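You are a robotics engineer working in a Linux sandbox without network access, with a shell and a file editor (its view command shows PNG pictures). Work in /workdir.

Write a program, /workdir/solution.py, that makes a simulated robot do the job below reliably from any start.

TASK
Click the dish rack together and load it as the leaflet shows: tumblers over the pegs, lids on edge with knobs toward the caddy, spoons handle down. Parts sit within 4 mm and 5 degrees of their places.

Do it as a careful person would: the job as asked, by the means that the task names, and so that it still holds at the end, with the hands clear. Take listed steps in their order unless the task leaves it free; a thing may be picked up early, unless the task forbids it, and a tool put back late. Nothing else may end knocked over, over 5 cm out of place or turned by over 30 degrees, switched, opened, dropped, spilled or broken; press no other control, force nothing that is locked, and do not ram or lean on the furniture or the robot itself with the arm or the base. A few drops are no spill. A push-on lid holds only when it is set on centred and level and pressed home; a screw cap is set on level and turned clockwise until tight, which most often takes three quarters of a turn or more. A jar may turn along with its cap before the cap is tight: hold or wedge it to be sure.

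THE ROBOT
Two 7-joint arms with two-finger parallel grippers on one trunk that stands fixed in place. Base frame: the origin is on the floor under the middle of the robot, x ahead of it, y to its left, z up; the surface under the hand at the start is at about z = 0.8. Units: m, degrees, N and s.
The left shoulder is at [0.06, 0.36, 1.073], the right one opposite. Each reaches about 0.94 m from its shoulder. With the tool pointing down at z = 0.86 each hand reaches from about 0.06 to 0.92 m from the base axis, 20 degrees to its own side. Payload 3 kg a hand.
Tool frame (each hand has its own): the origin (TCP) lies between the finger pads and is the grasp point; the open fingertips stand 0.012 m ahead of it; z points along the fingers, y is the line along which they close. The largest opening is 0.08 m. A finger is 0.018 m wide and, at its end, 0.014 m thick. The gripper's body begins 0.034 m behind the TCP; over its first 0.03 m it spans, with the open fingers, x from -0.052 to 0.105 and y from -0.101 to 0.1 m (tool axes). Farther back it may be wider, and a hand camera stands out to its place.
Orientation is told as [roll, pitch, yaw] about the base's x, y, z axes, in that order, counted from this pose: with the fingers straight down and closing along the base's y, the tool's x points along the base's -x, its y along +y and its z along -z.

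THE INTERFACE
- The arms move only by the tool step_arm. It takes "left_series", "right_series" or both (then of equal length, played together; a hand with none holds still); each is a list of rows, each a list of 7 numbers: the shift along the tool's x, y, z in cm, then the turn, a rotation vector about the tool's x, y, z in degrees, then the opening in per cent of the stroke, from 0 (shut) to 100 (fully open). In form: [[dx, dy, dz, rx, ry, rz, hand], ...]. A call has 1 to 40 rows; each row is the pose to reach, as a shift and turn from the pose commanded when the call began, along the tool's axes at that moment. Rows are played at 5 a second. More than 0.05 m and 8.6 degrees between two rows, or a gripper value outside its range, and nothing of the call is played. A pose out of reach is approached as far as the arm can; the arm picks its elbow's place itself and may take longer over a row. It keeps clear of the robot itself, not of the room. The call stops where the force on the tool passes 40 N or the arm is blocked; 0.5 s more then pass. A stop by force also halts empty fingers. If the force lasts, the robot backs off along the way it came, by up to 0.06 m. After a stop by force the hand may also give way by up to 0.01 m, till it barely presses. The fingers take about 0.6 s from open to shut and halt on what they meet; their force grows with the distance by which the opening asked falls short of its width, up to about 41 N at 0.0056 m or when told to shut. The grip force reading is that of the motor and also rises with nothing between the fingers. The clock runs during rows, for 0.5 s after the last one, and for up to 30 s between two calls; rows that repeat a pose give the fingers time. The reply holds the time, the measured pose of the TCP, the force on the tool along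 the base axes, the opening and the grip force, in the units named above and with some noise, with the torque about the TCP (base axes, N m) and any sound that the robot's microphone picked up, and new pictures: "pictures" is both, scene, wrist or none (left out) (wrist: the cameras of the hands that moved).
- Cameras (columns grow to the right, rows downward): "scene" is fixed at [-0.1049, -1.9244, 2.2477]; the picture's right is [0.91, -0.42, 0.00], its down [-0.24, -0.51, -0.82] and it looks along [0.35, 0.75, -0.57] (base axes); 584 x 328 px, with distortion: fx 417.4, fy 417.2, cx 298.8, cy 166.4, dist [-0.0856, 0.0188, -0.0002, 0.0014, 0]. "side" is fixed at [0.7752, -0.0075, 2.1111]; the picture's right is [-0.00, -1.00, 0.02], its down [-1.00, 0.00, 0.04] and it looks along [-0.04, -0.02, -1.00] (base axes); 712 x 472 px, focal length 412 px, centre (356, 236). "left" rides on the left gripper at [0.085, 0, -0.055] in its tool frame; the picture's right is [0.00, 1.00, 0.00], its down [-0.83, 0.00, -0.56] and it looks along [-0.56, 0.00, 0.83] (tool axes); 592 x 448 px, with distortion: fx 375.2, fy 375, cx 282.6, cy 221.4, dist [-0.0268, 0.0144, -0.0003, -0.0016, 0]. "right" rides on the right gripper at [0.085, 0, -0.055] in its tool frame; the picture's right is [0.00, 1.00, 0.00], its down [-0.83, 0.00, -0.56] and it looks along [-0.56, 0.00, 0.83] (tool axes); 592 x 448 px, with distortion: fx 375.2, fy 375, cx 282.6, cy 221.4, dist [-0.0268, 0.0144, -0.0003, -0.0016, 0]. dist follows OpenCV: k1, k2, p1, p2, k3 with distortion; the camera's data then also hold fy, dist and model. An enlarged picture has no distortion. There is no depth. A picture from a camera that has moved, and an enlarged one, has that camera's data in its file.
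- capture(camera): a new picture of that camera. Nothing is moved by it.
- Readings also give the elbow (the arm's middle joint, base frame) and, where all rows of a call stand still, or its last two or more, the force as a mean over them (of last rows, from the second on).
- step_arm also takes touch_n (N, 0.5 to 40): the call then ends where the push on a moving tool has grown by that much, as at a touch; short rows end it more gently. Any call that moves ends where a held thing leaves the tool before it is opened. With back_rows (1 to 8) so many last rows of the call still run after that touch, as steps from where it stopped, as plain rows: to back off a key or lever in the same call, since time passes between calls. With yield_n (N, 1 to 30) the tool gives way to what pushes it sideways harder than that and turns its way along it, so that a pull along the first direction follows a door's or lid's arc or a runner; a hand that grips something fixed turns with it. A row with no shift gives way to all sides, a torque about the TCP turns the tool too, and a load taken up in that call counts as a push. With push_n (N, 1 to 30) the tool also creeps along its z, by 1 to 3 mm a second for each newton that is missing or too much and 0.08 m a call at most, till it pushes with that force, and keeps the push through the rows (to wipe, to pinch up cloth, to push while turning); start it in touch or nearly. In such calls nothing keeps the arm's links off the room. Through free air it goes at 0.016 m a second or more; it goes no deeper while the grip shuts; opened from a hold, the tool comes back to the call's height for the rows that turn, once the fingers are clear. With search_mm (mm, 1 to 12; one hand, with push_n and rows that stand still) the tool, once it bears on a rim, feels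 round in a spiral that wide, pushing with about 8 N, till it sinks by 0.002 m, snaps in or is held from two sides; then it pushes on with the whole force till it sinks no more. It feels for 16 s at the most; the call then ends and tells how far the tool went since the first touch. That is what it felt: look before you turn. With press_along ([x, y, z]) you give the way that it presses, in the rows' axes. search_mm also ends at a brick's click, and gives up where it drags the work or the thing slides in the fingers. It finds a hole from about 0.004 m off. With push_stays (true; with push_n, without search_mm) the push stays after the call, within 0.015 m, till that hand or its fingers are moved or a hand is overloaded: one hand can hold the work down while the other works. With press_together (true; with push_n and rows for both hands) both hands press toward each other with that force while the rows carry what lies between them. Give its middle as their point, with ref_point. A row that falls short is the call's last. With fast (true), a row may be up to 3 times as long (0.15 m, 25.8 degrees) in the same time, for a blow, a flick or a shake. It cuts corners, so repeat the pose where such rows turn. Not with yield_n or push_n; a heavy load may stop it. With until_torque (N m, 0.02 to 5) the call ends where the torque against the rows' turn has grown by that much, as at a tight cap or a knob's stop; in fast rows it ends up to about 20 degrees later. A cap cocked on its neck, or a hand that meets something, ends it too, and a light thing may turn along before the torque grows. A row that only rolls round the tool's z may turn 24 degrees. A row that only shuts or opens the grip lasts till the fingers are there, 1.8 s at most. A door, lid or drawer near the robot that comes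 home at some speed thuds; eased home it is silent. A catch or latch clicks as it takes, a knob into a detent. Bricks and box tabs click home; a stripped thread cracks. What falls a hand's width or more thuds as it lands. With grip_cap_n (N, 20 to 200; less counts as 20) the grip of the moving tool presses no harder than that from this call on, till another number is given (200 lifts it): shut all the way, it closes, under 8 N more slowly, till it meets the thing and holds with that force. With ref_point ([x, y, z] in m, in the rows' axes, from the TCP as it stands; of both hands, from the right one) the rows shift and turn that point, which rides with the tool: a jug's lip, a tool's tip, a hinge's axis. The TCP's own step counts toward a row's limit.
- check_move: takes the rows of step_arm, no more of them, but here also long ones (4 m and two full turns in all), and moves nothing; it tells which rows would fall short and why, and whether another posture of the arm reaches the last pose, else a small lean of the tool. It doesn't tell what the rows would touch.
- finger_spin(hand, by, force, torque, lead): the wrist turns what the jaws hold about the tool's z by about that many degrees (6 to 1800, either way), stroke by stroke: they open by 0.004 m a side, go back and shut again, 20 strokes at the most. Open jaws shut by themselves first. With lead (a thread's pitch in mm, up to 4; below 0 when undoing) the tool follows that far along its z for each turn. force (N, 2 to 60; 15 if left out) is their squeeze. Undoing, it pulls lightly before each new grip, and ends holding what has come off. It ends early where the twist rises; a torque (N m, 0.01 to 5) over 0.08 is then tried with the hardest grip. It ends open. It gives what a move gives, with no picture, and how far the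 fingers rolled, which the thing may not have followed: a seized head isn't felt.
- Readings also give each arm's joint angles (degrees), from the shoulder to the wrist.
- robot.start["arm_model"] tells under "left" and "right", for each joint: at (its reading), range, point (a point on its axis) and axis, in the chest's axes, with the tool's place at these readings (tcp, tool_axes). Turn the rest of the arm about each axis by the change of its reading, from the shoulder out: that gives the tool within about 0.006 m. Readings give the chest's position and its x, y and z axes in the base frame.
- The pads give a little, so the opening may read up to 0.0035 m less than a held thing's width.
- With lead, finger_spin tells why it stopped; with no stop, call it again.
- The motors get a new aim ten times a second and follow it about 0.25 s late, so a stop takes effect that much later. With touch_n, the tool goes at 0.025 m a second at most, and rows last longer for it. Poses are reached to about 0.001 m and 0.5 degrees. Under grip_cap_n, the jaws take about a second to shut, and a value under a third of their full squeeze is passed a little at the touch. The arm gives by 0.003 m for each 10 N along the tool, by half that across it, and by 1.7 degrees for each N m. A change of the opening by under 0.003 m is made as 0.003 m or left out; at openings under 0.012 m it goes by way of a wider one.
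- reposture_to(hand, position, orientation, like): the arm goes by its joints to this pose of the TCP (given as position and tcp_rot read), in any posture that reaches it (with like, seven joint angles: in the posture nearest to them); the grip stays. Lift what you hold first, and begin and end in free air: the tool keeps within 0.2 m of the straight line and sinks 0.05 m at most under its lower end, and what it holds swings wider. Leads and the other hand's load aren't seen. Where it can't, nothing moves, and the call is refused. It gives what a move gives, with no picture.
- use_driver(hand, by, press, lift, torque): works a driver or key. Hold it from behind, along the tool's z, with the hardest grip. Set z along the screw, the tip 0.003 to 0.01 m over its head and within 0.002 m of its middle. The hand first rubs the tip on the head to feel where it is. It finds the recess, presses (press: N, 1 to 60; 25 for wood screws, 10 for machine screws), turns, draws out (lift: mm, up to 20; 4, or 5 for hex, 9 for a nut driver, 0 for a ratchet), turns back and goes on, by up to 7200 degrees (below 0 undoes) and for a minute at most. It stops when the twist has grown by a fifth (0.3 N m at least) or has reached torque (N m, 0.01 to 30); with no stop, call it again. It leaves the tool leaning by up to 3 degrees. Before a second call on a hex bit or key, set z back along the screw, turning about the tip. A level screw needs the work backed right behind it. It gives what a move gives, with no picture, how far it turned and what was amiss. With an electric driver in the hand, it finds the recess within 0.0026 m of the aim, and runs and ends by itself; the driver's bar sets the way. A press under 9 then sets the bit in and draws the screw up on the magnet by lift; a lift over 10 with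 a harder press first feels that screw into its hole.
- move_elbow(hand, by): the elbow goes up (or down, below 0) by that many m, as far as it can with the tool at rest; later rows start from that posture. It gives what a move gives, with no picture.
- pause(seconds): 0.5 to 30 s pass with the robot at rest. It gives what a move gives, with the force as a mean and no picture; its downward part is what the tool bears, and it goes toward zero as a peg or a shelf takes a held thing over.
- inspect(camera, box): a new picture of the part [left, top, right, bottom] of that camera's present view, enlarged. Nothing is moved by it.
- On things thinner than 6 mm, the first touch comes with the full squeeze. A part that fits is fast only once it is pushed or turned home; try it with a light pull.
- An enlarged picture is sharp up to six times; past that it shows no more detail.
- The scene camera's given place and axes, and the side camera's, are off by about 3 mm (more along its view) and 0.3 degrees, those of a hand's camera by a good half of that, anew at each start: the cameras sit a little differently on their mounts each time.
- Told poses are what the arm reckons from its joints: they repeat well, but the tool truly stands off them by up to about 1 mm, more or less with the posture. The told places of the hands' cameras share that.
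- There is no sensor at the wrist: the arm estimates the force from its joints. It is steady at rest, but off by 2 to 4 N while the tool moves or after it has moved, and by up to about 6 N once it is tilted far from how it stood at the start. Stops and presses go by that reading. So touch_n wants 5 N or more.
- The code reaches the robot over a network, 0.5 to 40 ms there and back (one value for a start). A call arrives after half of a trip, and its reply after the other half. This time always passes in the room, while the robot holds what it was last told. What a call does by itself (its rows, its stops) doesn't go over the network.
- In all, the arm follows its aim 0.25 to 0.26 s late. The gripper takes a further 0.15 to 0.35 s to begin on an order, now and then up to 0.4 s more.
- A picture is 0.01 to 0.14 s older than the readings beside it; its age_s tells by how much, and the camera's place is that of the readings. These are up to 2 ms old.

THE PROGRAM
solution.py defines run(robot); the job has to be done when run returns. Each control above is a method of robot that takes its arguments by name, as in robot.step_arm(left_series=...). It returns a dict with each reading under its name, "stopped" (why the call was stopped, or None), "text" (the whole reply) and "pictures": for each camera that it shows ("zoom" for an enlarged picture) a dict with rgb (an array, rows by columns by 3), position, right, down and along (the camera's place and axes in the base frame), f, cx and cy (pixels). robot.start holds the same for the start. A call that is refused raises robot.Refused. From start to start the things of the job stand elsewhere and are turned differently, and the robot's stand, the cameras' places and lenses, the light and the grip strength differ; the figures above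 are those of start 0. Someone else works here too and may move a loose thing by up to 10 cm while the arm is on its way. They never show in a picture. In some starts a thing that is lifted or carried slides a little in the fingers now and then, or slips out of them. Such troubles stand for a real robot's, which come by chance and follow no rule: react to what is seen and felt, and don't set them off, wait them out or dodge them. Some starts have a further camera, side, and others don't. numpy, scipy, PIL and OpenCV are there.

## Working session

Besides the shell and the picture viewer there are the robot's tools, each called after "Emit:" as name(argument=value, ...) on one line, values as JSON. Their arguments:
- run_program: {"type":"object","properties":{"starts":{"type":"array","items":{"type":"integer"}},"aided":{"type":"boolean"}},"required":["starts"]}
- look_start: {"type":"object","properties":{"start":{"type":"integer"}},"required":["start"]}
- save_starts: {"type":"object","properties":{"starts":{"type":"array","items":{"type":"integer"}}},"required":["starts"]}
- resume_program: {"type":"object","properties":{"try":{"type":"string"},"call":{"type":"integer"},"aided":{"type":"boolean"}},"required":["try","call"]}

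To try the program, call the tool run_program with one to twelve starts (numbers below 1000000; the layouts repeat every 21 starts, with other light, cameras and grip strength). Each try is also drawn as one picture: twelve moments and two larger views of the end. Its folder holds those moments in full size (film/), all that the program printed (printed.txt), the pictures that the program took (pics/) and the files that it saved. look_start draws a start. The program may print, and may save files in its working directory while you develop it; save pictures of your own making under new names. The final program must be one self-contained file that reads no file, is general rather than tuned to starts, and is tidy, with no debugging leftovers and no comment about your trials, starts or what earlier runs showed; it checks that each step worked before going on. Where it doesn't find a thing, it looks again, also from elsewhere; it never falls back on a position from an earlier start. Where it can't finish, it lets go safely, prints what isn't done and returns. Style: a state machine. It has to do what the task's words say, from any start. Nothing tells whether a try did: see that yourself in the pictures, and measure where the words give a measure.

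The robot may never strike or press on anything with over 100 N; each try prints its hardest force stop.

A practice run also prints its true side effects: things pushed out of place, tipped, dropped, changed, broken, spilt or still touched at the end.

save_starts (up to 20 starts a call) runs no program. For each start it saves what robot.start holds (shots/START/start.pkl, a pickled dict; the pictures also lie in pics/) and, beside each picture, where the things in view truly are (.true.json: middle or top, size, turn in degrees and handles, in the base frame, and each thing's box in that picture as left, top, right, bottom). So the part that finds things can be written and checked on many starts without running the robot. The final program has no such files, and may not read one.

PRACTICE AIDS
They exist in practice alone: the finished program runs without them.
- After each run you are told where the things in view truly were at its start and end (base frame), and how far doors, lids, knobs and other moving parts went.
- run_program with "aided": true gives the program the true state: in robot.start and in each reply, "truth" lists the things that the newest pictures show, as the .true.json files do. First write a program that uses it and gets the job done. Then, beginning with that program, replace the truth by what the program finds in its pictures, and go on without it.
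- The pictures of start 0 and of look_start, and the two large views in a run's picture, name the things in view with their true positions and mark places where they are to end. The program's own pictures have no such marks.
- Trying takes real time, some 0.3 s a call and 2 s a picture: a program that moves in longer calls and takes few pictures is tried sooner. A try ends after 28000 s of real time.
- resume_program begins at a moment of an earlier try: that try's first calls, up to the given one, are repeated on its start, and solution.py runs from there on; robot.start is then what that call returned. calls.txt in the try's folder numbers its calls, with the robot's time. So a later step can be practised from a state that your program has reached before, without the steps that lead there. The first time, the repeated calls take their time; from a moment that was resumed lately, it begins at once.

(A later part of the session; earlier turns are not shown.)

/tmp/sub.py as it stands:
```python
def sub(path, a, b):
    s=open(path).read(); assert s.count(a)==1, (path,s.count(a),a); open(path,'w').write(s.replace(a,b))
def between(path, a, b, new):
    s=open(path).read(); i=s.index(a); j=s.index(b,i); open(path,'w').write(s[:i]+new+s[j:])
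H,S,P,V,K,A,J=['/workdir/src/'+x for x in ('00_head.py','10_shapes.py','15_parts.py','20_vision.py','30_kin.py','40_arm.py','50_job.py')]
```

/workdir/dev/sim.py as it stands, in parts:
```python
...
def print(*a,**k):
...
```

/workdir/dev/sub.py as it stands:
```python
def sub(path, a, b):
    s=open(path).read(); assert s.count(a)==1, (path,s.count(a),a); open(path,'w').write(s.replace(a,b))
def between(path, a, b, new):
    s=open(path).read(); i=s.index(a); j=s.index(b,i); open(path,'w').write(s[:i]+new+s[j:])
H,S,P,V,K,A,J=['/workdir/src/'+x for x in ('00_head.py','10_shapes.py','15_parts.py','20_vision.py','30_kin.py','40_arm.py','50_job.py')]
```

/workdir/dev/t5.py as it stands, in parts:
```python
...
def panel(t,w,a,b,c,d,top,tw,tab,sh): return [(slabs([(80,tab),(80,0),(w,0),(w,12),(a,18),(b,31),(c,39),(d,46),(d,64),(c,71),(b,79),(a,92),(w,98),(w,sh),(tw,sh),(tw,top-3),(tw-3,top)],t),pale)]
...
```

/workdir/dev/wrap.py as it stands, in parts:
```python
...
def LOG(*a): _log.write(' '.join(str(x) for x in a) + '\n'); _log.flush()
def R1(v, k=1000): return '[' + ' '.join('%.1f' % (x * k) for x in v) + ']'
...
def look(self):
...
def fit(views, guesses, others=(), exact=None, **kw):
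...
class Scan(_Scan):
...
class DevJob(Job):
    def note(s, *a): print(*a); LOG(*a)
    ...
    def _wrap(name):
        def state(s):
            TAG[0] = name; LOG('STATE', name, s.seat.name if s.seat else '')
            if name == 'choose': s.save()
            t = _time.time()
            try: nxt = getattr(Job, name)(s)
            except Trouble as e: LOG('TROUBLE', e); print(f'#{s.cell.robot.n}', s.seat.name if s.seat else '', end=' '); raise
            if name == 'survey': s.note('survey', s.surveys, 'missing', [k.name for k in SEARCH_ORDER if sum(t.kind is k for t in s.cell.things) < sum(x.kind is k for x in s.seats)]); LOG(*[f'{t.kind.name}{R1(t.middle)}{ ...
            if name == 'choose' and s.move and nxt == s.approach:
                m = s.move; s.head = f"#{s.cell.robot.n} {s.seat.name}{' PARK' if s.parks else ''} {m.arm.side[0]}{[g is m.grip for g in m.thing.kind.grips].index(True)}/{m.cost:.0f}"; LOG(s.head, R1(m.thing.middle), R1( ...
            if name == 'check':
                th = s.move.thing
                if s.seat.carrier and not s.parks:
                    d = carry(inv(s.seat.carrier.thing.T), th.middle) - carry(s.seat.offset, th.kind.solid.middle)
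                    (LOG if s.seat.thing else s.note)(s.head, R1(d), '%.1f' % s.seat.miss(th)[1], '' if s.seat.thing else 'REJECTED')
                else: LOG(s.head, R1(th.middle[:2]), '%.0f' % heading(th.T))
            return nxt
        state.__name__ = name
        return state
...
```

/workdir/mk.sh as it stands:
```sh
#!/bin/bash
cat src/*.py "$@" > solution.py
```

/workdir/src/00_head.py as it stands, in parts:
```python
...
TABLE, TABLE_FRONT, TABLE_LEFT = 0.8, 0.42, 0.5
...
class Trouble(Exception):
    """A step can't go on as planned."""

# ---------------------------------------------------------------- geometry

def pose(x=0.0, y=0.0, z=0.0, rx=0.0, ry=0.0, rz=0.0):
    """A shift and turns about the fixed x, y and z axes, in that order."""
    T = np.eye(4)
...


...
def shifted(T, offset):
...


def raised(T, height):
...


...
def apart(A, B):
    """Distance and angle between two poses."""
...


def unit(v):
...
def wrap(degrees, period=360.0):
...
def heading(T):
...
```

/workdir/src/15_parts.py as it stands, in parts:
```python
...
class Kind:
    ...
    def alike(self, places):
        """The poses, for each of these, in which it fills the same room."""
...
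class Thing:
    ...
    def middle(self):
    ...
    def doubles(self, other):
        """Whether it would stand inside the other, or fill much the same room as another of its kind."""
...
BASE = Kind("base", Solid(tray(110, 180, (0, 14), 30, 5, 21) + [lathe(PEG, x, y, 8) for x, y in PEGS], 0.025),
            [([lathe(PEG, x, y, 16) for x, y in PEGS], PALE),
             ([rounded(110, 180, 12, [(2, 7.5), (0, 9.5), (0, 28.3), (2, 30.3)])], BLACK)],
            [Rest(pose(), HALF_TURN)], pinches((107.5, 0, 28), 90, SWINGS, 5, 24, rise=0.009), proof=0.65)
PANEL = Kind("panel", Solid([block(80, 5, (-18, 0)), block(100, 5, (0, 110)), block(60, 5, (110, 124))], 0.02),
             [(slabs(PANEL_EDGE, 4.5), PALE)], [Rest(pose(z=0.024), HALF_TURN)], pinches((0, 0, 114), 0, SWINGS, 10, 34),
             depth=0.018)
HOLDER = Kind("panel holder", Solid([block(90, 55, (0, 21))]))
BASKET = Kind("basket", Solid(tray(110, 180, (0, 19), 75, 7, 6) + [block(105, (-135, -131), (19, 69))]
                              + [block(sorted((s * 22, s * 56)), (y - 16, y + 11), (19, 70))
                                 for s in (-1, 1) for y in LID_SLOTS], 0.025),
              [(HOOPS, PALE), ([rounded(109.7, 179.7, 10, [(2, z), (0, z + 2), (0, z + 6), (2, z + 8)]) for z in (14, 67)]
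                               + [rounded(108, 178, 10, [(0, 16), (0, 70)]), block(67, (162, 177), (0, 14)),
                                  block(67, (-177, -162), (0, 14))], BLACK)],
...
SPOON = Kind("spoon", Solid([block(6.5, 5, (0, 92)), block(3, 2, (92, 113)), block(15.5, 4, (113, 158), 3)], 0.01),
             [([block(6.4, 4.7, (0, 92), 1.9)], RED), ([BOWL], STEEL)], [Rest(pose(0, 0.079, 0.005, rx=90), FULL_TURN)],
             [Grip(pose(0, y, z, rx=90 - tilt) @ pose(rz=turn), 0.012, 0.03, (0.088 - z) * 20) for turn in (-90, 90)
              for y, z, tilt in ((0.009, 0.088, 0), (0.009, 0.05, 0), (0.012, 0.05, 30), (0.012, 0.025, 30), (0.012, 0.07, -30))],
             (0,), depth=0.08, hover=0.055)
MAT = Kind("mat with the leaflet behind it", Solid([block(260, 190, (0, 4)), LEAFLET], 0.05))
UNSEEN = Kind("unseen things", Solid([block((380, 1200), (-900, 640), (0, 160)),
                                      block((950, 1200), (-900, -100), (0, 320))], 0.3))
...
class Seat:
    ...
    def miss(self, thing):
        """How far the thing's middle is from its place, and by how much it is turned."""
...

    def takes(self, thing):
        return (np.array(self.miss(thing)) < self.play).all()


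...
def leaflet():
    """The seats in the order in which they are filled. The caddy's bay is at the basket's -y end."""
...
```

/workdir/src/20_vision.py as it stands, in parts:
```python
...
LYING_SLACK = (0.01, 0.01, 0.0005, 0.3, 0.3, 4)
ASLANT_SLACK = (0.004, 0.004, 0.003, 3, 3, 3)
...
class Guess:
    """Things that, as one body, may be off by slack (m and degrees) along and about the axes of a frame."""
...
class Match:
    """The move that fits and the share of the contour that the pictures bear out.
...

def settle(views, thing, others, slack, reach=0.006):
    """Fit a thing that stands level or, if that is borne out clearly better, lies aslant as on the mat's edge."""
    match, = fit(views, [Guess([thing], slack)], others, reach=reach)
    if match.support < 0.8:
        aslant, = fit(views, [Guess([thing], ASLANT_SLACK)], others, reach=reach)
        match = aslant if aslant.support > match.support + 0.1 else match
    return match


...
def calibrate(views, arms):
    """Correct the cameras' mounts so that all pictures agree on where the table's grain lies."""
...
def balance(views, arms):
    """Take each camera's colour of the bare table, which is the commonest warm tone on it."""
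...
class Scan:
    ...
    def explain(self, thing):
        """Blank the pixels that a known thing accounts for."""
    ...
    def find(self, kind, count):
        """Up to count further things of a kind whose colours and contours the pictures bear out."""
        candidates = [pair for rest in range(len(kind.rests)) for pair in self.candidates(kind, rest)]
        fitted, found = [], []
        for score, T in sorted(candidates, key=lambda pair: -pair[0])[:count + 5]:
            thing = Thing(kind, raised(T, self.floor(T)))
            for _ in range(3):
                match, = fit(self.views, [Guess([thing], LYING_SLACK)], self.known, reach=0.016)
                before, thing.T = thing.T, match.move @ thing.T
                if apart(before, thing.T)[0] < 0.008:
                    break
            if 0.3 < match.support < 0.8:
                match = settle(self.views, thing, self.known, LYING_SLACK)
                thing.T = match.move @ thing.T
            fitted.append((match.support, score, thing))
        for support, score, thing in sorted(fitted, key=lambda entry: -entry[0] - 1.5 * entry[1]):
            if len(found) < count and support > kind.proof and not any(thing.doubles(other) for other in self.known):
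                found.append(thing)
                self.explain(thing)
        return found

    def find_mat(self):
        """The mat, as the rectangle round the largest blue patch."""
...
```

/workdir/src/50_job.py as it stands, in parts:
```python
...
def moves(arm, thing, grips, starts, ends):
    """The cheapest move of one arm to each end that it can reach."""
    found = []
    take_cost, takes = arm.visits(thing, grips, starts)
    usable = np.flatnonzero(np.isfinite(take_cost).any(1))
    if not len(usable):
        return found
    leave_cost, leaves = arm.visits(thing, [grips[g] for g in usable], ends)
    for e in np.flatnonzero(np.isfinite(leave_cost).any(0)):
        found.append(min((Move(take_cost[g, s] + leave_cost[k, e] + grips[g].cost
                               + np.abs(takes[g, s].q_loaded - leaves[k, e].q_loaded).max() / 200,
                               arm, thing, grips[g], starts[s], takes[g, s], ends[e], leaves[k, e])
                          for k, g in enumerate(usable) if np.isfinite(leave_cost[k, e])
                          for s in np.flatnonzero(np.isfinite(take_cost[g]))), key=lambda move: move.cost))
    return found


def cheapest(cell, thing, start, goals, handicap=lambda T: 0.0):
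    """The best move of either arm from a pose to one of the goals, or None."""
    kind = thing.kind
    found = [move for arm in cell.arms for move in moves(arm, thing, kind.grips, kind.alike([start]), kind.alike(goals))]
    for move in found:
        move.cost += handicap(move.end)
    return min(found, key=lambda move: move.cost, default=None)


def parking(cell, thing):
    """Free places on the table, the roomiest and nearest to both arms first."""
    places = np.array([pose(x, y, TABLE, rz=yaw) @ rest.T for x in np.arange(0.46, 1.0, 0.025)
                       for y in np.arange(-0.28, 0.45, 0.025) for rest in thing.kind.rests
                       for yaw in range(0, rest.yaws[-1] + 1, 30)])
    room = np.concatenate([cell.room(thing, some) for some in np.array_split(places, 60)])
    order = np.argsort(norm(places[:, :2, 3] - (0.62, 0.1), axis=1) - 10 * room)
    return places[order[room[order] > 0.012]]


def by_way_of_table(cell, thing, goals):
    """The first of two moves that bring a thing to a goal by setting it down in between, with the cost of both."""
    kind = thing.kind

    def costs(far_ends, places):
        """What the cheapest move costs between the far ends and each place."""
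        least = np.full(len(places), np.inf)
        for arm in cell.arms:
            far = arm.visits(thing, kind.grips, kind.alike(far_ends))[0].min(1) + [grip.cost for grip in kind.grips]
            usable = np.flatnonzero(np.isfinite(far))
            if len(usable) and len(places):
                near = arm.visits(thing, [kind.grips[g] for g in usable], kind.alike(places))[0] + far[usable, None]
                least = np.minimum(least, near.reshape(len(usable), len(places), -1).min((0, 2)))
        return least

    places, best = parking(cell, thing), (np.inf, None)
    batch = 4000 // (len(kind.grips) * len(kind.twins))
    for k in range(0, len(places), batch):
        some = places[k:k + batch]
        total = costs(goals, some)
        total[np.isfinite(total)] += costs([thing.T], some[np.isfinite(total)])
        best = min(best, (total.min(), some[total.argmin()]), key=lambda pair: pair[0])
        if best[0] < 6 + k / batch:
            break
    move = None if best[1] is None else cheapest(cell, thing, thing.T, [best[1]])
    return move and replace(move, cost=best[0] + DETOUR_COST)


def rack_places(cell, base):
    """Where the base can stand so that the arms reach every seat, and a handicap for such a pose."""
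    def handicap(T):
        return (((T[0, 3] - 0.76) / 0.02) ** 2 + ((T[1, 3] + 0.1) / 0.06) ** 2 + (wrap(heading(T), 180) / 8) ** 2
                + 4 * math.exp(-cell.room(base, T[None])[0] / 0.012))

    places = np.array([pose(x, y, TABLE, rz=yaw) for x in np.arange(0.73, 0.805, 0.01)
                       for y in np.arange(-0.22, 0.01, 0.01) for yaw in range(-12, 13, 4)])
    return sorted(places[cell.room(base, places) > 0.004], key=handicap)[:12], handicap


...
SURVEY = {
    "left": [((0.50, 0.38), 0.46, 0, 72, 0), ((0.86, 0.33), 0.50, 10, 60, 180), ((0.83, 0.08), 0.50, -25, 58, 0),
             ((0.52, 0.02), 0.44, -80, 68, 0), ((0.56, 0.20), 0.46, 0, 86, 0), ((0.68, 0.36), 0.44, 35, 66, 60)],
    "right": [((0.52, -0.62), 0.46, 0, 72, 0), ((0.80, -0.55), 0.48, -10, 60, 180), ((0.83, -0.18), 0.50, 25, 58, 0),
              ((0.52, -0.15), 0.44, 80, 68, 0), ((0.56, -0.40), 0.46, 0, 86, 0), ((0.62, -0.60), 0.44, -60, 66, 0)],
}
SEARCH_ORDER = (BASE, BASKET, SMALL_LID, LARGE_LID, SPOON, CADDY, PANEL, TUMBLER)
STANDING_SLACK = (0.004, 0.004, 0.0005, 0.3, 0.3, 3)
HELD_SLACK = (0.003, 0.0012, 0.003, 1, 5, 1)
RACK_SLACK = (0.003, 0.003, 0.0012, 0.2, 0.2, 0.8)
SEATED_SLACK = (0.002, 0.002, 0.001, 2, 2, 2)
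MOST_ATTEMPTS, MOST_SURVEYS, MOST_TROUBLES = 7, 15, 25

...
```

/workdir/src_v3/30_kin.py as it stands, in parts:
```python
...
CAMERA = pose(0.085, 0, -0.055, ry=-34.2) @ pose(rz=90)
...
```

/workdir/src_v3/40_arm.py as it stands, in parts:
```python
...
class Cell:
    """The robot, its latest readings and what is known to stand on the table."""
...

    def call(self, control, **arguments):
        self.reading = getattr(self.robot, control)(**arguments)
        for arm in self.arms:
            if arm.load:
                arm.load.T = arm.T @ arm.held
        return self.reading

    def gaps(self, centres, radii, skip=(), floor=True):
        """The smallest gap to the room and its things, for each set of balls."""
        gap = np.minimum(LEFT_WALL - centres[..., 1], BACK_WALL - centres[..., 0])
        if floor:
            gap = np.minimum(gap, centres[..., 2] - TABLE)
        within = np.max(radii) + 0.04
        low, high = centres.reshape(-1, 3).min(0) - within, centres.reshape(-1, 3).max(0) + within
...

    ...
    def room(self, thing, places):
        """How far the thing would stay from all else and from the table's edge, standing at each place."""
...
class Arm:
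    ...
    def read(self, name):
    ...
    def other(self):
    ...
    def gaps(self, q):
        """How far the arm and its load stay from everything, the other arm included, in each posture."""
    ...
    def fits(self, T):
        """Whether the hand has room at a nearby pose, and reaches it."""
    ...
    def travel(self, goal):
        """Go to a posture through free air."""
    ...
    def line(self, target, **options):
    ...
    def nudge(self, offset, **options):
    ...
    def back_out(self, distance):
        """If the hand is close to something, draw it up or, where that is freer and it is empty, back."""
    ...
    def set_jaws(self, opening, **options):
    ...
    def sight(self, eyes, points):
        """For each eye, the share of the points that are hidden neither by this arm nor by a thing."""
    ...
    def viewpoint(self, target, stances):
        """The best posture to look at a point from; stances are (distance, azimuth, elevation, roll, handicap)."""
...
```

```bash
cd /workdir && python - <<'E'
exec(open('/workdir/dev/sub.py').read())
sub(J,".max() / 200,",".max() / 120,")
between(A,'    def call(self','    def gaps(self, centres','''    def call(self, control, **arguments):
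        """Use a control of the robot and keep track of the load."""
        self.reading = getattr(self.robot, control)(**arguments)
        for arm in self.arms:
            if arm.load:
                arm.load.T = arm.T @ arm.held
                if arm.width < 0.002 or "left the tool" in (self.reading.get("stopped") or ""):
                    name, arm.load = arm.load.kind.name, None
                    raise Trouble(f"the {name} has left the hand")
        return self.reading

''')
s=open(J).read()
s=s[:s.index('MOST_ATTEMPTS, MOST')]+'''GROPES = np.array([(0, 0, 0), (0, 0, 0), (0, 1.5, 0), (0, -1.5, 0), (1.5, 0, 0), (-1.5, 0, 0)]) / 1000
MOST_ATTEMPTS, MOST_SURVEYS, MOST_TROUBLES = 7, 16, 20


class Job:
    """The state machine: each state is a method that returns the next one, or None at the end."""

    def __init__(self, robot):
        self.cell = Cell(robot)
        self.seats = leaflet()
        self.move = self.entry = self.last_seen = None
        self.parks = self.in_doubt = False
        self.surveys = self.troubles = self.jams = 0

    def run(self):
        state = self.survey
        while state:
            try:
                state = state()
            except (Trouble, self.cell.robot.Refused) as trouble:
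                print(f"{state.__name__}: {trouble}")
                self.troubles += 1
                state = self.recover if self.troubles < MOST_TROUBLES else self.finish
                if self.troubles > MOST_TROUBLES + 2:
                    break
        undone = [seat.name for seat in self.seats if not seat.thing]
        print("Not done: " + ", ".join(undone) if undone else "The rack is clicked together and loaded.")

    # -- states

    def survey(self):
        """Look over the table with both hands and find the parts whose places aren't known."""
        cell, seat = self.cell, self.seat
        known = [thing for thing in cell.things
                 if not self.in_doubt or thing in self.rack or thing.kind in (MAT, HOLDER)]
        cell.things = [Thing(UNSEEN, pose(z=TABLE)), *self.rack, *([Thing(seat.kind, seat.T)] if seat.carrier else [])]
        try:
            views = [view for arm in cell.arms for view in self.sweep(arm)]
        finally:
            cell.things = known
        if not self.surveys:
            balance(views, cell.arms)
            calibrate(views, cell.arms)
        self.surveys += 1
        self.in_doubt = False
        if self.rack:
            frame = [thing for thing in self.rack if thing.kind in (BASE, PANEL, BASKET)]
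            self.shift_rack(fit(views, [Guess(frame, LYING_SLACK)], known, reach=0.016)[0].move)
        scan = Scan(views, known)
        cell.things = scan.known
        if not self.find(MAT):
            scan.find_mat()
        for kind in SEARCH_ORDER:
            scan.find(kind, self.missing(kind))
        panels = [panel.T for panel in self.loose(PANEL)]
        if len(panels) == 2 and not self.find(HOLDER) and apart(*panels)[0] < 0.08:
            cell.things.append(Thing(HOLDER, pose(*(panels[0] + panels[1])[:2, 3] / 2, TABLE, rz=heading(panels[0]))))
        if seat.carrier and self.missing(seat.kind):
            self.search_seat(views)
        complete = self.find(MAT) and not any(self.missing(kind) for kind in SEARCH_ORDER)
        return self.choose if complete or self.surveys % 3 == 0 else self.survey

    def choose(self):
        """Plan a move that brings a thing to the next empty seat, or nearer to it."""
        cell, seat = self.cell, self.seat
        self.move, self.jams = None, 0
        if seat is None or seat.attempts >= MOST_ATTEMPTS or self.surveys > MOST_SURVEYS:
            return self.finish
        loose = self.loose(seat.kind)
        if self.in_doubt or not loose:
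            return self.survey
        seat.attempts += 1
        if seat.carrier:
            base = self.rack[0].T
            self.shift_rack(pose(*base[:2, 3], TABLE, rz=heading(base)) @ inv(base))
            goals, handicap = [seat.T @ entry for entry in seat.entries], seat.handicap
        else:
            goals, handicap = rack_places(cell, loose[0])
        loose.sort(key=lambda thing: norm(thing.middle - goals[0][:3, 3]))
        direct = next(filter(None, (cheapest(cell, thing, goals, handicap) for thing in loose)), None)
        detour = by_way_of_table(cell, loose[0], goals) if not direct or seat.carrier and direct.cost > 6.5 else None
        self.move = min(filter(None, (direct, detour)), key=lambda move: move.cost, default=None)
        if self.move is None:
            raise Trouble(f"no arm can bring a {seat.kind.name} to its seat")
        self.parks = self.move is detour
        self.entry = seat.carrier and inv(seat.T) @ self.move.end
        return self.approach

    def approach(self):
        """Close in on the thing, checking on the way that it is still there."""
        move, arm, thing = self.move, self.move.arm, self.move.thing
        thing.T = move.start
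        arm.other.travel(arm.other.home)
        if arm.opening < 0.08:
            arm.set_jaws(0.08)
        arm.travel(move.take.q_empty)
        self.locate(STANDING_SLACK)
        arm.opening = move.grip.opening
        stopped = arm.line(shifted(thing.T @ move.grip.T, 0.35 * move.take.way), pace=0.03)["stopped"]
        if not stopped:
            match = settle([arm.look()], thing, self.cell.things, STANDING_SLACK)
            if match.support < 0.25:
                raise Trouble(f"the {thing.kind.name} is no longer where it was")
            thing.T = move.start = match.move @ thing.T
            stopped = arm.line(thing.T @ move.grip.T, touch_n=10)["stopped"]
        if stopped and apart(arm.T, thing.T @ move.grip.T)[0] > 0.004:
            raise Trouble(f"the hand met something on its way to the {thing.kind.name}")
        return self.grasp

    def grasp(self):
        """Shut the jaws and lift the thing."""
        move, arm, thing = self.move, self.move.arm, self.move.thing
        arm.set_jaws(0.0)
        if abs(arm.width - move.grip.width) > 0.0035:
            raise Trouble(f"the jaws missed the {thing.kind.name}")
        arm.load, arm.held = thing, inv(arm.T) @ thing.T
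        for height, pace in ((0.01, 0.01), (thing.kind.lift - 0.01, 0.03)):
            if arm.nudge((0, 0, height), pace=pace)["stopped"]:
                raise Trouble(f"the {thing.kind.name} didn't come up")
        return self.carry

    def carry(self):
        """Take the thing to the hover over its new place."""
        self.move.arm.travel(self.move.leave.q_loaded)
        return self.align if self.bound_for_rack else self.set_down

    def set_down(self):
        """Stand the thing on the table."""
        move, arm = self.move, self.move.arm
        try:
            self.measure([arm.look()])
        except Trouble:
            if not self.in_doubt:
                raise
        arm.line(raised(move.end, 0.025) @ inv(arm.held), pace=0.02)
        arm.line(raised(move.end, -0.004) @ inv(arm.held), touch_n=7)
        arm.load, move.thing.T = None, move.end
        return self.release

    def align(self):
        """Bring the thing just over its seat, measuring both with the cameras of the two hands."""
        arm, load = self.move.arm, self.move.thing
        skin = carry(load.T, load.kind.solid.skin)
        near = np.vstack([carry(thing.T, thing.kind.solid.skin) for thing in self.landmarks()])
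        self.post_watcher((load.middle + carry(self.move.end, load.kind.solid.middle)) / 2,
                          near[np.argsort(cdist(near, skin).min(1))[:40]])
        for _ in range(2):
            self.measure([arm.look(), arm.other.look()])
            if not arm.fits(self.goal @ inv(arm.held)):
                raise Trouble(f"the {load.kind.name} has slid too far in the fingers")
            arm.line(raised(self.goal, load.kind.depth + 0.011) @ inv(arm.held), pace=0.02)
        return self.insert

    def insert(self):
        """Lower the thing into its seat; a panel is pressed till it clicks."""
        arm, seat = self.move.arm, self.seat
        reply = arm.line(self.goal @ inv(arm.held), touch_n=8)
        short = arm.load.T[2, 3] - self.goal[2, 3]
        if short > 0.01:
            if self.jams + 1 == len(GROPES):
                raise Trouble(f"the {seat.kind.name} doesn't go into its seat")
            self.jams += 1
            arm.nudge((0, 0, seat.kind.lift - short), pace=0.02)
            return self.align
        if seat.kind is PANEL:
            for _ in range(16):
                if "snap" in reply["text"]:
                    break
                reply = arm.nudge((0, 0, -0.002), hold=1)
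            arm.nudge((0, 0, 0.0003 * max(arm.read("force")[2], 0)))
        arm.load, self.move.thing.T = None, seat.T
        return self.release

    def release(self):
        """Let go and draw the hand back."""
        move, arm = self.move, self.move.arm
        arm.set_jaws(move.grip.opening)
        arm.nudge(move.leave.way, pace=0.025)
        arm.set_jaws(0.08)
        return self.choose if self.in_doubt else self.check

    def check(self):
        """See where the thing has come to rest, and count the seat as filled if it is there."""
        arm, seat, thing = self.move.arm, self.seat, self.move.thing
        if self.bound_for_rack:
            self.match([arm.look(), arm.other.look()], [seat.T @ lean for lean in seat.leans], SEATED_SLACK)
            if seat.takes(thing):
                seat.thing = thing
        else:
            self.locate(LYING_SLACK)
            if not self.parks:
                seat.thing, thing.T = thing, thing.T @ pose(rz=180 * (thing.T[0, 0] < 0))
        return self.choose

    def recover(self):
        """Back the hand out of what went wrong; what it still holds goes back to where it was taken."""
        self.in_doubt = True
        if self.move:
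            move, arm = self.move, self.move.arm
            self.last_seen = move.thing.middle[:2]
            if arm.load:
                arm.back_out(arm.load.kind.lift)
                arm.other.travel(arm.other.home)
                move.end, move.leave, self.parks = move.start, move.take, True
                return self.carry
            arm.set_jaws(max(move.grip.opening, arm.opening))
            arm.back_out(0.1)
            arm.travel(arm.home)
        return self.choose

    def finish(self):
        """Lower what is still held till it rests, let go, and take both hands away."""
        for arm in sorted(self.cell.arms, key=lambda arm: arm.T[2, 3]):
            if arm.load:
                for _ in range(4):
                    if arm.nudge((0, 0, -0.15), touch_n=7)["stopped"]:
                        break
                arm.load = None
                arm.set_jaws(self.move.grip.opening)
                arm.back_out(0.1)
            arm.travel(arm.home)

    # -- helpers of the states

    @property
    def seat(self):
        """The first empty seat."""
        return next((seat for seat in self.seats if not seat.thing), None)

    @property
    def rack(self):
        return [seat.thing for seat in self.seats if seat.thing]

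    @property
    def bound_for_rack(self):
        return self.seat.carrier and not self.parks

    @property
    def goal(self):
        """Where the load is to go; after a jam, a little to one side."""
        return shifted(self.seat.T @ self.entry, GROPES[self.jams])

    def find(self, kind):
        return [thing for thing in self.cell.things if thing.kind is kind]

    def loose(self, kind):
        return [thing for thing in self.find(kind) if thing not in self.rack]

    def missing(self, kind):
        return sum(seat.kind is kind for seat in self.seats) - len(self.find(kind))

    def shift_rack(self, move):
        for thing in self.rack:
            thing.T = move @ thing.T

    def landmarks(self):
        """The things by which the seat is told."""
        further = {BASKET: PANEL, SPOON: BASKET}.get(self.seat.kind)
        return [self.seat.carrier.thing] + [thing for thing in self.rack if thing.kind is further]

    def sweep(self, arm):
        """One hand's pictures of its half of the table and of where a thing was lost, from new sides each time."""
        arm.other.travel(arm.other.home)
        arm.set_jaws(0.08)
        swing = (0, 25, -25)[self.surveys % 3]
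        closer = [] if self.last_seen is None else [(self.last_seen, 0.4, azimuth, 68, 0) for azimuth in (-50, 50)]
        for spot, distance, azimuth, elevation, roll in SURVEY[arm.side] + closer:
            q = arm.viewpoint((*spot, TABLE), [(distance + more, azimuth + swing, elevation, roll + turn,
                                                abs(turn) / 30 + 10 * more)
                                               for turn in (0, -30, 30, -60, 60) for more in (0, 0.06, 0.12)])
            if q is not None:
                arm.travel(q)
                yield arm.look()

    def search_seat(self, views):
        """A thing that isn't on the table may have ended in the seat after all."""
        seat = self.seat
        things = [Thing(seat.kind, seat.T @ lean) for lean in seat.leans]
        matches = [fit(views, [Guess([thing], SEATED_SLACK)], self.cell.things)[0] for thing in things]
        thing, match = max(zip(things, matches), key=lambda pair: pair[1].support)
        if match.support > 0.7 * seat.kind.proof:
            thing.T = match.move @ thing.T
            self.cell.things.append(thing)
            if seat.takes(thing):
                seat.thing = thing

    def post_watcher(self, target, points=()):
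        """Send the free hand to where it sees the thing of the move, and these points, from another side."""
        arm, thing = self.move.arm, self.move.thing
        skin = carry(thing.T, thing.kind.solid.skin)
        points = np.array([*points, *skin[::max(len(skin) // 40, 1)]]) + (0, 0, 0.003)
        reach = 0.3 + norm(thing.kind.solid.high - thing.kind.solid.low) / 4
        stances = np.array([(reach + more, azimuth, elevation, 0, 6 * more) for more in (0, 0.1)
                            for azimuth in range(-120, 121, 20) for elevation in (20, 35, 50)], float)
        rays = np.array([pose(ry=90 + elevation, rz=azimuth)[:3, 2] for _, azimuth, elevation, _, _ in stances])
        own = unit(target - (arm.T @ CAMERA)[:3, 3])
        stances[:, 4] += 2 * (rays @ own) ** 2 - 10 * arm.sight(target - stances[:, :1] * rays, points)
        q = arm.other.viewpoint(target, stances)
        if q is not None:
            arm.other.travel(q)

    def locate(self, slack):
        """Find the thing of the move anew from the hand over it and, if that leaves a doubt, from the other hand."""
        arm, thing = self.move.arm, self.move.thing
        views = [arm.look()]
        match = settle(views, thing, self.cell.things, slack)
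        if match.support > 0.2 and match.weakest < 0.33:
            self.post_watcher(thing.middle)
            match = settle(views + [arm.other.look()], thing, self.cell.things, slack, views[0])
            arm.other.travel(arm.other.home)
        if match.weakest < 0.22:
            raise Trouble(f"the {thing.kind.name} is no longer where it was")
        thing.T = match.move @ thing.T

    def match(self, views, poses, slack, frame=None):
        """Fit the thing of the move, trying these poses in turn, and with it the rack if it is bound there."""
        thing, tries = self.move.thing, []
        others = [other for other in self.cell.things if other is not thing]
        rack = [Guess(self.landmarks(), RACK_SLACK)] if self.bound_for_rack else []
        for n, T in enumerate(poses):
            found, *marks = fit(views, [Guess([Thing(thing.kind, T)], slack, frame), *rack], others, views[0])
            tries.append((found.support - n / 200, found.move @ T, marks))
            if found.support > 0.8:
                break
        support, T, marks = max(tries, key=lambda entry: entry[0])
        if support < 0.3:
            raise Trouble(f"the {thing.kind.name} isn't seen where it should be")
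        thing.T = T
        for mark in marks:
            if mark.support < 0.28:
                raise Trouble("the rack is no longer where it was")
            self.shift_rack(mark.move)

    def measure(self, views):
        """Find how the load sits in the hand, however it has slid."""
        arm = self.move.arm
        self.match(views, [arm.T @ pose(ry=slide) @ arm.held for slide in (0, -5, 5, -10, 10)], HELD_SLACK, arm.T)
        arm.held = inv(arm.T) @ arm.load.T


def run(robot):
    Job(robot).run()
'''
open(J,'w').write(s)
between(J,'def cheapest(','def parking','''def cheapest(cell, thing, goals, handicap=None):
    """The best move of either arm that brings the thing to one of the goals, or None."""
    kind = thing.kind
    found = [move for arm in cell.arms
             for move in moves(arm, thing, kind.grips, kind.alike([thing.T]), kind.alike(goals))]
    for move in found:
        move.cost += handicap(move.end) if handicap else 0
    return min(found, key=lambda move: move.cost, default=None)


''')
sub(J,'cheapest(cell, thing, thing.T, [best[1]])','cheapest(cell, thing, [best[1]])')
sub(J,'''    return sorted(places[cell.room(base, places) > 0.004], key=handicap)[:12], handicap''','''    places = places[cell.room(base, places) > 0.004]
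    if not len(places):
        raise Trouble("there is no room for the rack")
    return sorted(places, key=handicap)[:12], handicap''')
sub(P,'''    def takes(self, thing):''','''    def handicap(self, T):
        """A thing that may go in under any turn is best set as the leaflet draws it."""
        return apart(T, self.T)[1] / 8 if len(self.entries) > 1 else 0.0

    def takes(self, thing):''')
between(V,'def settle(','# ------','''def settle(views, thing, others, slack, exact=None):
    """Fit a thing that stands level or, if that is borne out clearly better, lies aslant as on the mat's edge."""
    match, = fit(views, [Guess([thing], slack)], others, exact)
    if match.support < 0.8:
        aslant, = fit(views, [Guess([thing], ASLANT_SLACK)], others, exact)
        match = aslant if aslant.support > match.support + 0.1 else match
    return match


''')
sub(V,'''        candidates = [pair for rest in range(len(kind.rests)) for pair in self.candidates(kind, rest)]
        fitted, found = [], []
''','''        if not count:
            return
        candidates = [pair for rest in range(len(kind.rests)) for pair in self.candidates(kind, rest)]
        fitted = []
''')
sub(V,'''            if len(found) < count and support > kind.proof and not any(thing.doubles(other) for other in self.known):
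                found.append(thing)
                self.explain(thing)
        return found
''','''            if count and support > kind.proof and not any(thing.doubles(other) for other in self.known):
                self.explain(thing)
                count -= 1
''')
sub(V,'"""Up to count further things of a kind whose colours and contours the pictures bear out."""','"""Add up to count further things of a kind whose colours and contours the pictures bear out."""')
W='/workdir/dev/wrap.py'
sub(W,"try: nxt = getattr(Job, name)(s)","seat = s.seat\n            try: nxt = getattr(Job, name)(s)")
between(W,"            if name == 'check':","            return nxt","""            if name == 'check':
                th = s.move.thing
                if seat.carrier and not s.parks:
                    d = carry(inv(seat.carrier.thing.T), th.middle) - carry(seat.offset, th.kind.solid.middle)
                    (LOG if seat.thing else s.note)(s.head, R1(d), '%.1f' % seat.miss(th)[1], '' if seat.thing else 'REJECTED')
                else: LOG(s.head, R1(th.middle[:2]), '%.0f' % heading(th.T))
            if name == 'insert' and nxt == s.align: s.note(f'#{s.cell.robot.n} jam', seat.name)
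""")
E
cat dev/sim.py | head -70
```

```text
# kinematic dry run of the whole job on a surveyed layout
exec(open('dev/fake.py').read())
kinds={k.name:k for k in list(globals().values()) if isinstance(k,Kind)}
class Kin:
    class Refused(Exception): pass
    def __init__(s,start): s.start=start; s.l=dict(start); s.job=None; s.calls=0; s.travel=0
    def arm(s,h): return [a for a in s.job.cell.arms if a.side==h][0]
    def put(s,h,q):
        T=s.arm(h).chain.forward(q)[0][0]; s.l=dict(s.l); s.l.update({h+'_position':T[:3,3],h+'_tcp_rot':roll_pitch_yaw(T),h+'_joint angles':q,'stopped':None,'text':'snap'}); s.calls+=1; return s.l
    def reposture_to(s,hand,position,orientation,like): s.travel+=1; a=s.arm(hand); s.top=max(getattr(s,'top',0),a.chain.forward(np.linspace(a.q,like,10))[0][:,2,3].max()); return s.put(hand,np.array(like))
    def step_arm(s,**kw):
        h='left' if 'left_series' in kw else 'right'; a=s.arm(h); T0=a.T; q=a.q[None]
        for r in kw[h+'_series']:
            q,c=a.chain.solve((T0@twist(np.r_[np.array(r[:3])/100,np.radians(r[3:6])]))[None],q,8)
            if not np.isfinite(c[0]): print('   IK short',h)
        s.put(h,q[0]); s.l[h+'_grip_width']=r[6]/1250 if r[6] else s.job.move.grip.width; return s.l
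def fit(views,guesses,*a,**k): return [Match(np.eye(4),1.0,100) for g in guesses]
Arm.look=lambda s:None
class Dry(Job):
    def survey(s):
        if s.surveys: return s.finish
        s.surveys=1
        for a in s.cell.arms: s.cell.reading=s.cell.robot.put(a.side,a.home)
        return s.choose
    def carry(s):
        r=s.cell.robot; r.top=0; n=r.travel; x=Job.carry(s); s.log.append('h%d:%d'%(r.top*100-80,r.travel-n)) if len(sys.argv)<3 else 0; return x
    def approach(s):
        m=s.move; s.log.append(f"{s.seat.name[:3]}{'P' if s.parks else ''}:{m.arm.side[0]}{m.thing.kind.grips.index(m.grip) if 0 else [g is m.grip for g in m.thing.kind.grips].index(True)}/{m.cost:.0f}"+(f'@{m.end[0,3]:.2f},{m.end[1,3]:.2f},{heading(m.end):.0f}' if s.parks or not s.seat.carrier else ''))
        return Job.approach(s)
    def finish(s):
        if s.seat and s.seat.attempts:
            k=s.seat.kind; th=[t for t in s.cell.things if t.kind is k and t not in s.rack][0]
            for a in s.cell.arms if len(sys.argv)<3 else ():
                print('   why',s.seat.name,a.side,a.visits(th,k.grips,k.alike([th.T]))[0].min(1).round(0),a.visits(th,k.grips,k.alike([s.seat.T@s.seat.entries[0]]))[0].min(1).round(0) if s.seat.carrier else '')
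            pickle.dump([(t.kind.name,t.T) for t in s.cell.things],open(f'/tmp/stuck{n}.pkl','wb'))
    def post_watcher(s):
        o=s.move.arm.other; q=o.q; Job.post_watcher(s)
        if np.allclose(q,o.q): s.log.append('NOWATCH')
import builtins
def print(*a,**k):
    if not str(a[0]).startswith('The rack'): builtins.print(*[str(x)[:60] for x in a],**k)
for n in map(int,sys.argv[1:]):
    d=pickle.load(open(f'sv/{n}.pkl','rb')); r=Kin(d['start']); j=r.job=Dry(r); j.log=[]; t=time.time()
    j.cell.things=th=[Thing(kinds[k],T) for k,T in pickle.load(open(f'sv/found{n}.pkl','rb'))]
    p=[x for x in th if x.kind is PANEL]; th.append(Thing(HOLDER,pose(*(p[0].middle+p[1].middle)[:2]/2,TABLE,rz=heading(p[0].T))))
    j.run(); print(n,'%.0fs'%(time.time()-t),r.calls,r.travel,*[x for x in j.log if len(sys.argv)<3 or '@' in x or '/' not in x or float(x.split('/')[1])>(7 if 'spo' in x else 4)],flush=True)
```

```bash
cd /workdir && python - <<'E'
exec(open('/workdir/dev/sub.py').read())
between(J,'    def survey(self):','    def choose(self)','''    def survey(self):
        """Look over the table with both hands and find the parts whose places aren't known."""
        cell, views = self.cell, self.tour()
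        if not self.surveys:
            balance(views, cell.arms)
            calibrate(views, cell.arms)
        if self.in_doubt:
            cell.things = [*self.find(MAT), *self.find(HOLDER), *self.rack]
        self.surveys, self.in_doubt = self.surveys + 1, False
        if self.rack:
            frame = [thing for thing in self.rack if thing.kind in (BASE, PANEL, BASKET)]
            match, = fit(views, [Guess(frame, LYING_SLACK)], cell.things, reach=0.016)
            if match.support > 0.4:
                self.shift_rack(match.move)
        scan = Scan(views, cell.things)
        cell.things = scan.known
        if not self.find(MAT):
            scan.find_mat()
        for kind in SEARCH_ORDER:
            scan.find(kind, self.missing(kind))
        panels = [panel.T for panel in self.loose(PANEL)]
        if len(panels) == 2 and not self.find(HOLDER) and apart(*panels)[0] < 0.08:
            cell.things.append(Thing(HOLDER, pose(*sum(panels)[:2, 3] / 2, TABLE, rz=heading(panels[0]))))
        if self.seat.carrier and self.missing(self.seat.kind):
            self.search_seat(views)
        complete = self.find(MAT) and not any(self.missing(kind) for kind in SEARCH_ORDER)
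        return self.choose if complete or self.surveys % 3 == 0 else self.survey

''')
between(J,'    def sweep(self','    def search_seat','''    def tour(self):
        """Pictures of the whole table, taken from above all that may stand on it."""
        cell, seat, known = self.cell, self.seat, self.cell.things
        for arm in sorted(cell.arms, key=lambda arm: arm.T[2, 3]):
            arm.travel(arm.home)
        cell.things = [Thing(UNSEEN, pose(z=TABLE)), *self.rack, *([Thing(seat.kind, seat.T)] if seat.carrier else [])]
        try:
            return [view for arm in cell.arms for view in self.sweep(arm)]
        finally:
            cell.things = known

    def sweep(self, arm):
        """One hand's pictures of its half of the table and of where a thing was lost, from new sides each time."""
        arm.set_jaws(0.08)
        swing = (0, 25, -25)[self.surveys % 3]
        closer = [] if self.last_seen is None else [(self.last_seen, 0.4, azimuth, 68, 0) for azimuth in (-50, 50)]
        for spot, distance, azimuth, elevation, roll in SURVEY[arm.side] + closer:
            q = arm.viewpoint((*spot, TABLE), [(distance + more, azimuth + swing, elevation, roll + turn,
                                                abs(turn) / 30 + 10 * more)
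                                               for turn in (0, -30, 30, -60, 60) for more in (0, 0.06, 0.12)])
            if q is not None:
                arm.travel(q)
                yield arm.look()
        arm.travel(arm.home)

''')
sub(J,'''            arm.back_out(0.1)
            arm.travel(arm.home)
        return self.choose
''','''            arm.back_out(0.1)
        return self.choose
''')
D='/workdir/dev/sim.py'
sub(D,'Match(np.eye(4),1.0,100)','Match(np.eye(4),1.0,1.0)')
sub(D,"def post_watcher(s):\n        o=s.move.arm.other; q=o.q; Job.post_watcher(s)","def post_watcher(s,*a):\n        o=s.move.arm.other; q=o.q; Job.post_watcher(s,*a)")
sub(D,"if s.seat and s.seat.attempts:","if s.seat:")
E
cat dev/all9.sh; time bash dev/all9.sh dev/sim.py
```

```text
export OMP_NUM_THREADS=1 OPENBLAS_NUM_THREADS=1; python $1 0 1 2 3 4 5 6 7 8 9 10 > /tmp/a.txt 2>&1 & python $1 11 12 13 14 15 16 17 18 19 20 > /tmp/b.txt 2>&1; wait; cat /tmp/a.txt /tmp/b.txt
0 44s 381 148 bas:l2/7@0.76,-0.02,176 cad:r22/6 spoP:l7/10@0.50,-0.10,150
1 37s 368 145 bas:r9/4@0.76,-0.07,176 lid:r1/5 cad:l25/6
2 54s 379 146 bas:r5/1@0.76,-0.08,180 cadP:l4/3@0.61,0.15,180
3 40s 383 150 bas:r5/1@0.76,-0.10,180 cadP:l0/4@0.66,0.22,-120
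4 39s 379 146 bas:r5/1@0.76,-0.11,180 basP:l33/4@0.86,0.35,90 cad:r22/6
5 37s 366 143 bas:r7/4@0.76,-0.06,-176 cad:r22/6 spo:r0/8
6 45s 381 148 bas:r0/5@0.77,-0.10,180 basP:l9/6@0.86,0.30,0 spo:r0/8
7 42s 390 157 bas:r9/4@0.77,-0.09,-176 cadP:l5/4@0.64,0.22,90 spo:r0/8
8 41s 383 150 bas:r5/1@0.76,-0.09,180 cadP:l0/10@0.76,0.22,180 cad:r25/8
9 42s 382 149 bas:r5/2@0.77,-0.09,176 lid:r1/5 cadP:l2/4@0.64,0.15,-150
10 35s 361 138 bas:r7/3@0.76,-0.06,-176 lid:r1/5 cad:r22/6 spo:r0/8
11 36s 364 141 bas:r5/1@0.76,-0.10,180 cad:r22/6
12 38s 364 141 bas:r5/2@0.76,-0.05,180 cad:l25/6
13 39s 370 147 bas:r5/3@0.76,-0.03,180 lid:r1/5
14 41s 382 149 bas:r5/2@0.77,-0.13,180 cadP:l14/4@0.66,0.20,-60 spo:r0/8
15 37s 378 145 bas:r5/2@0.76,-0.14,180 basP:l6/4@0.79,0.27,-60 spo:r0/8
16 49s 400 157 bas:r5/1@0.76,-0.10,180 basP:l30/6@0.91,0.25,90 cadP:l3/4@0.66,0.22,90
17 37s 370 147 bas:r5/1@0.76,-0.09,180 cad:r25/8
18 46s 396 153 bas:r5/2@0.77,-0.11,180 basP:l32/5@0.86,0.32,90 cadP:l1/10@0.76,0.25,30 cad:r24/8 spo:r0/8
19 43s 381 148 bas:r3/4@0.78,-0.08,180 lid:r1/5 cadP:l0/3@0.49,0.22,-90 spo:r0/8
20 38s 379 146 bas:r5/1@0.76,-0.09,180 cadP:l5/4@0.69,0.22,60
real	7m37.550s
user	14m11.189s
sys	0m1.378s
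```

```bash
cd /workdir && ./mk.sh dev/wrap.py && python -c "import ast;ast.parse(open('solution.py').read())"
```

```text
(no output)
```

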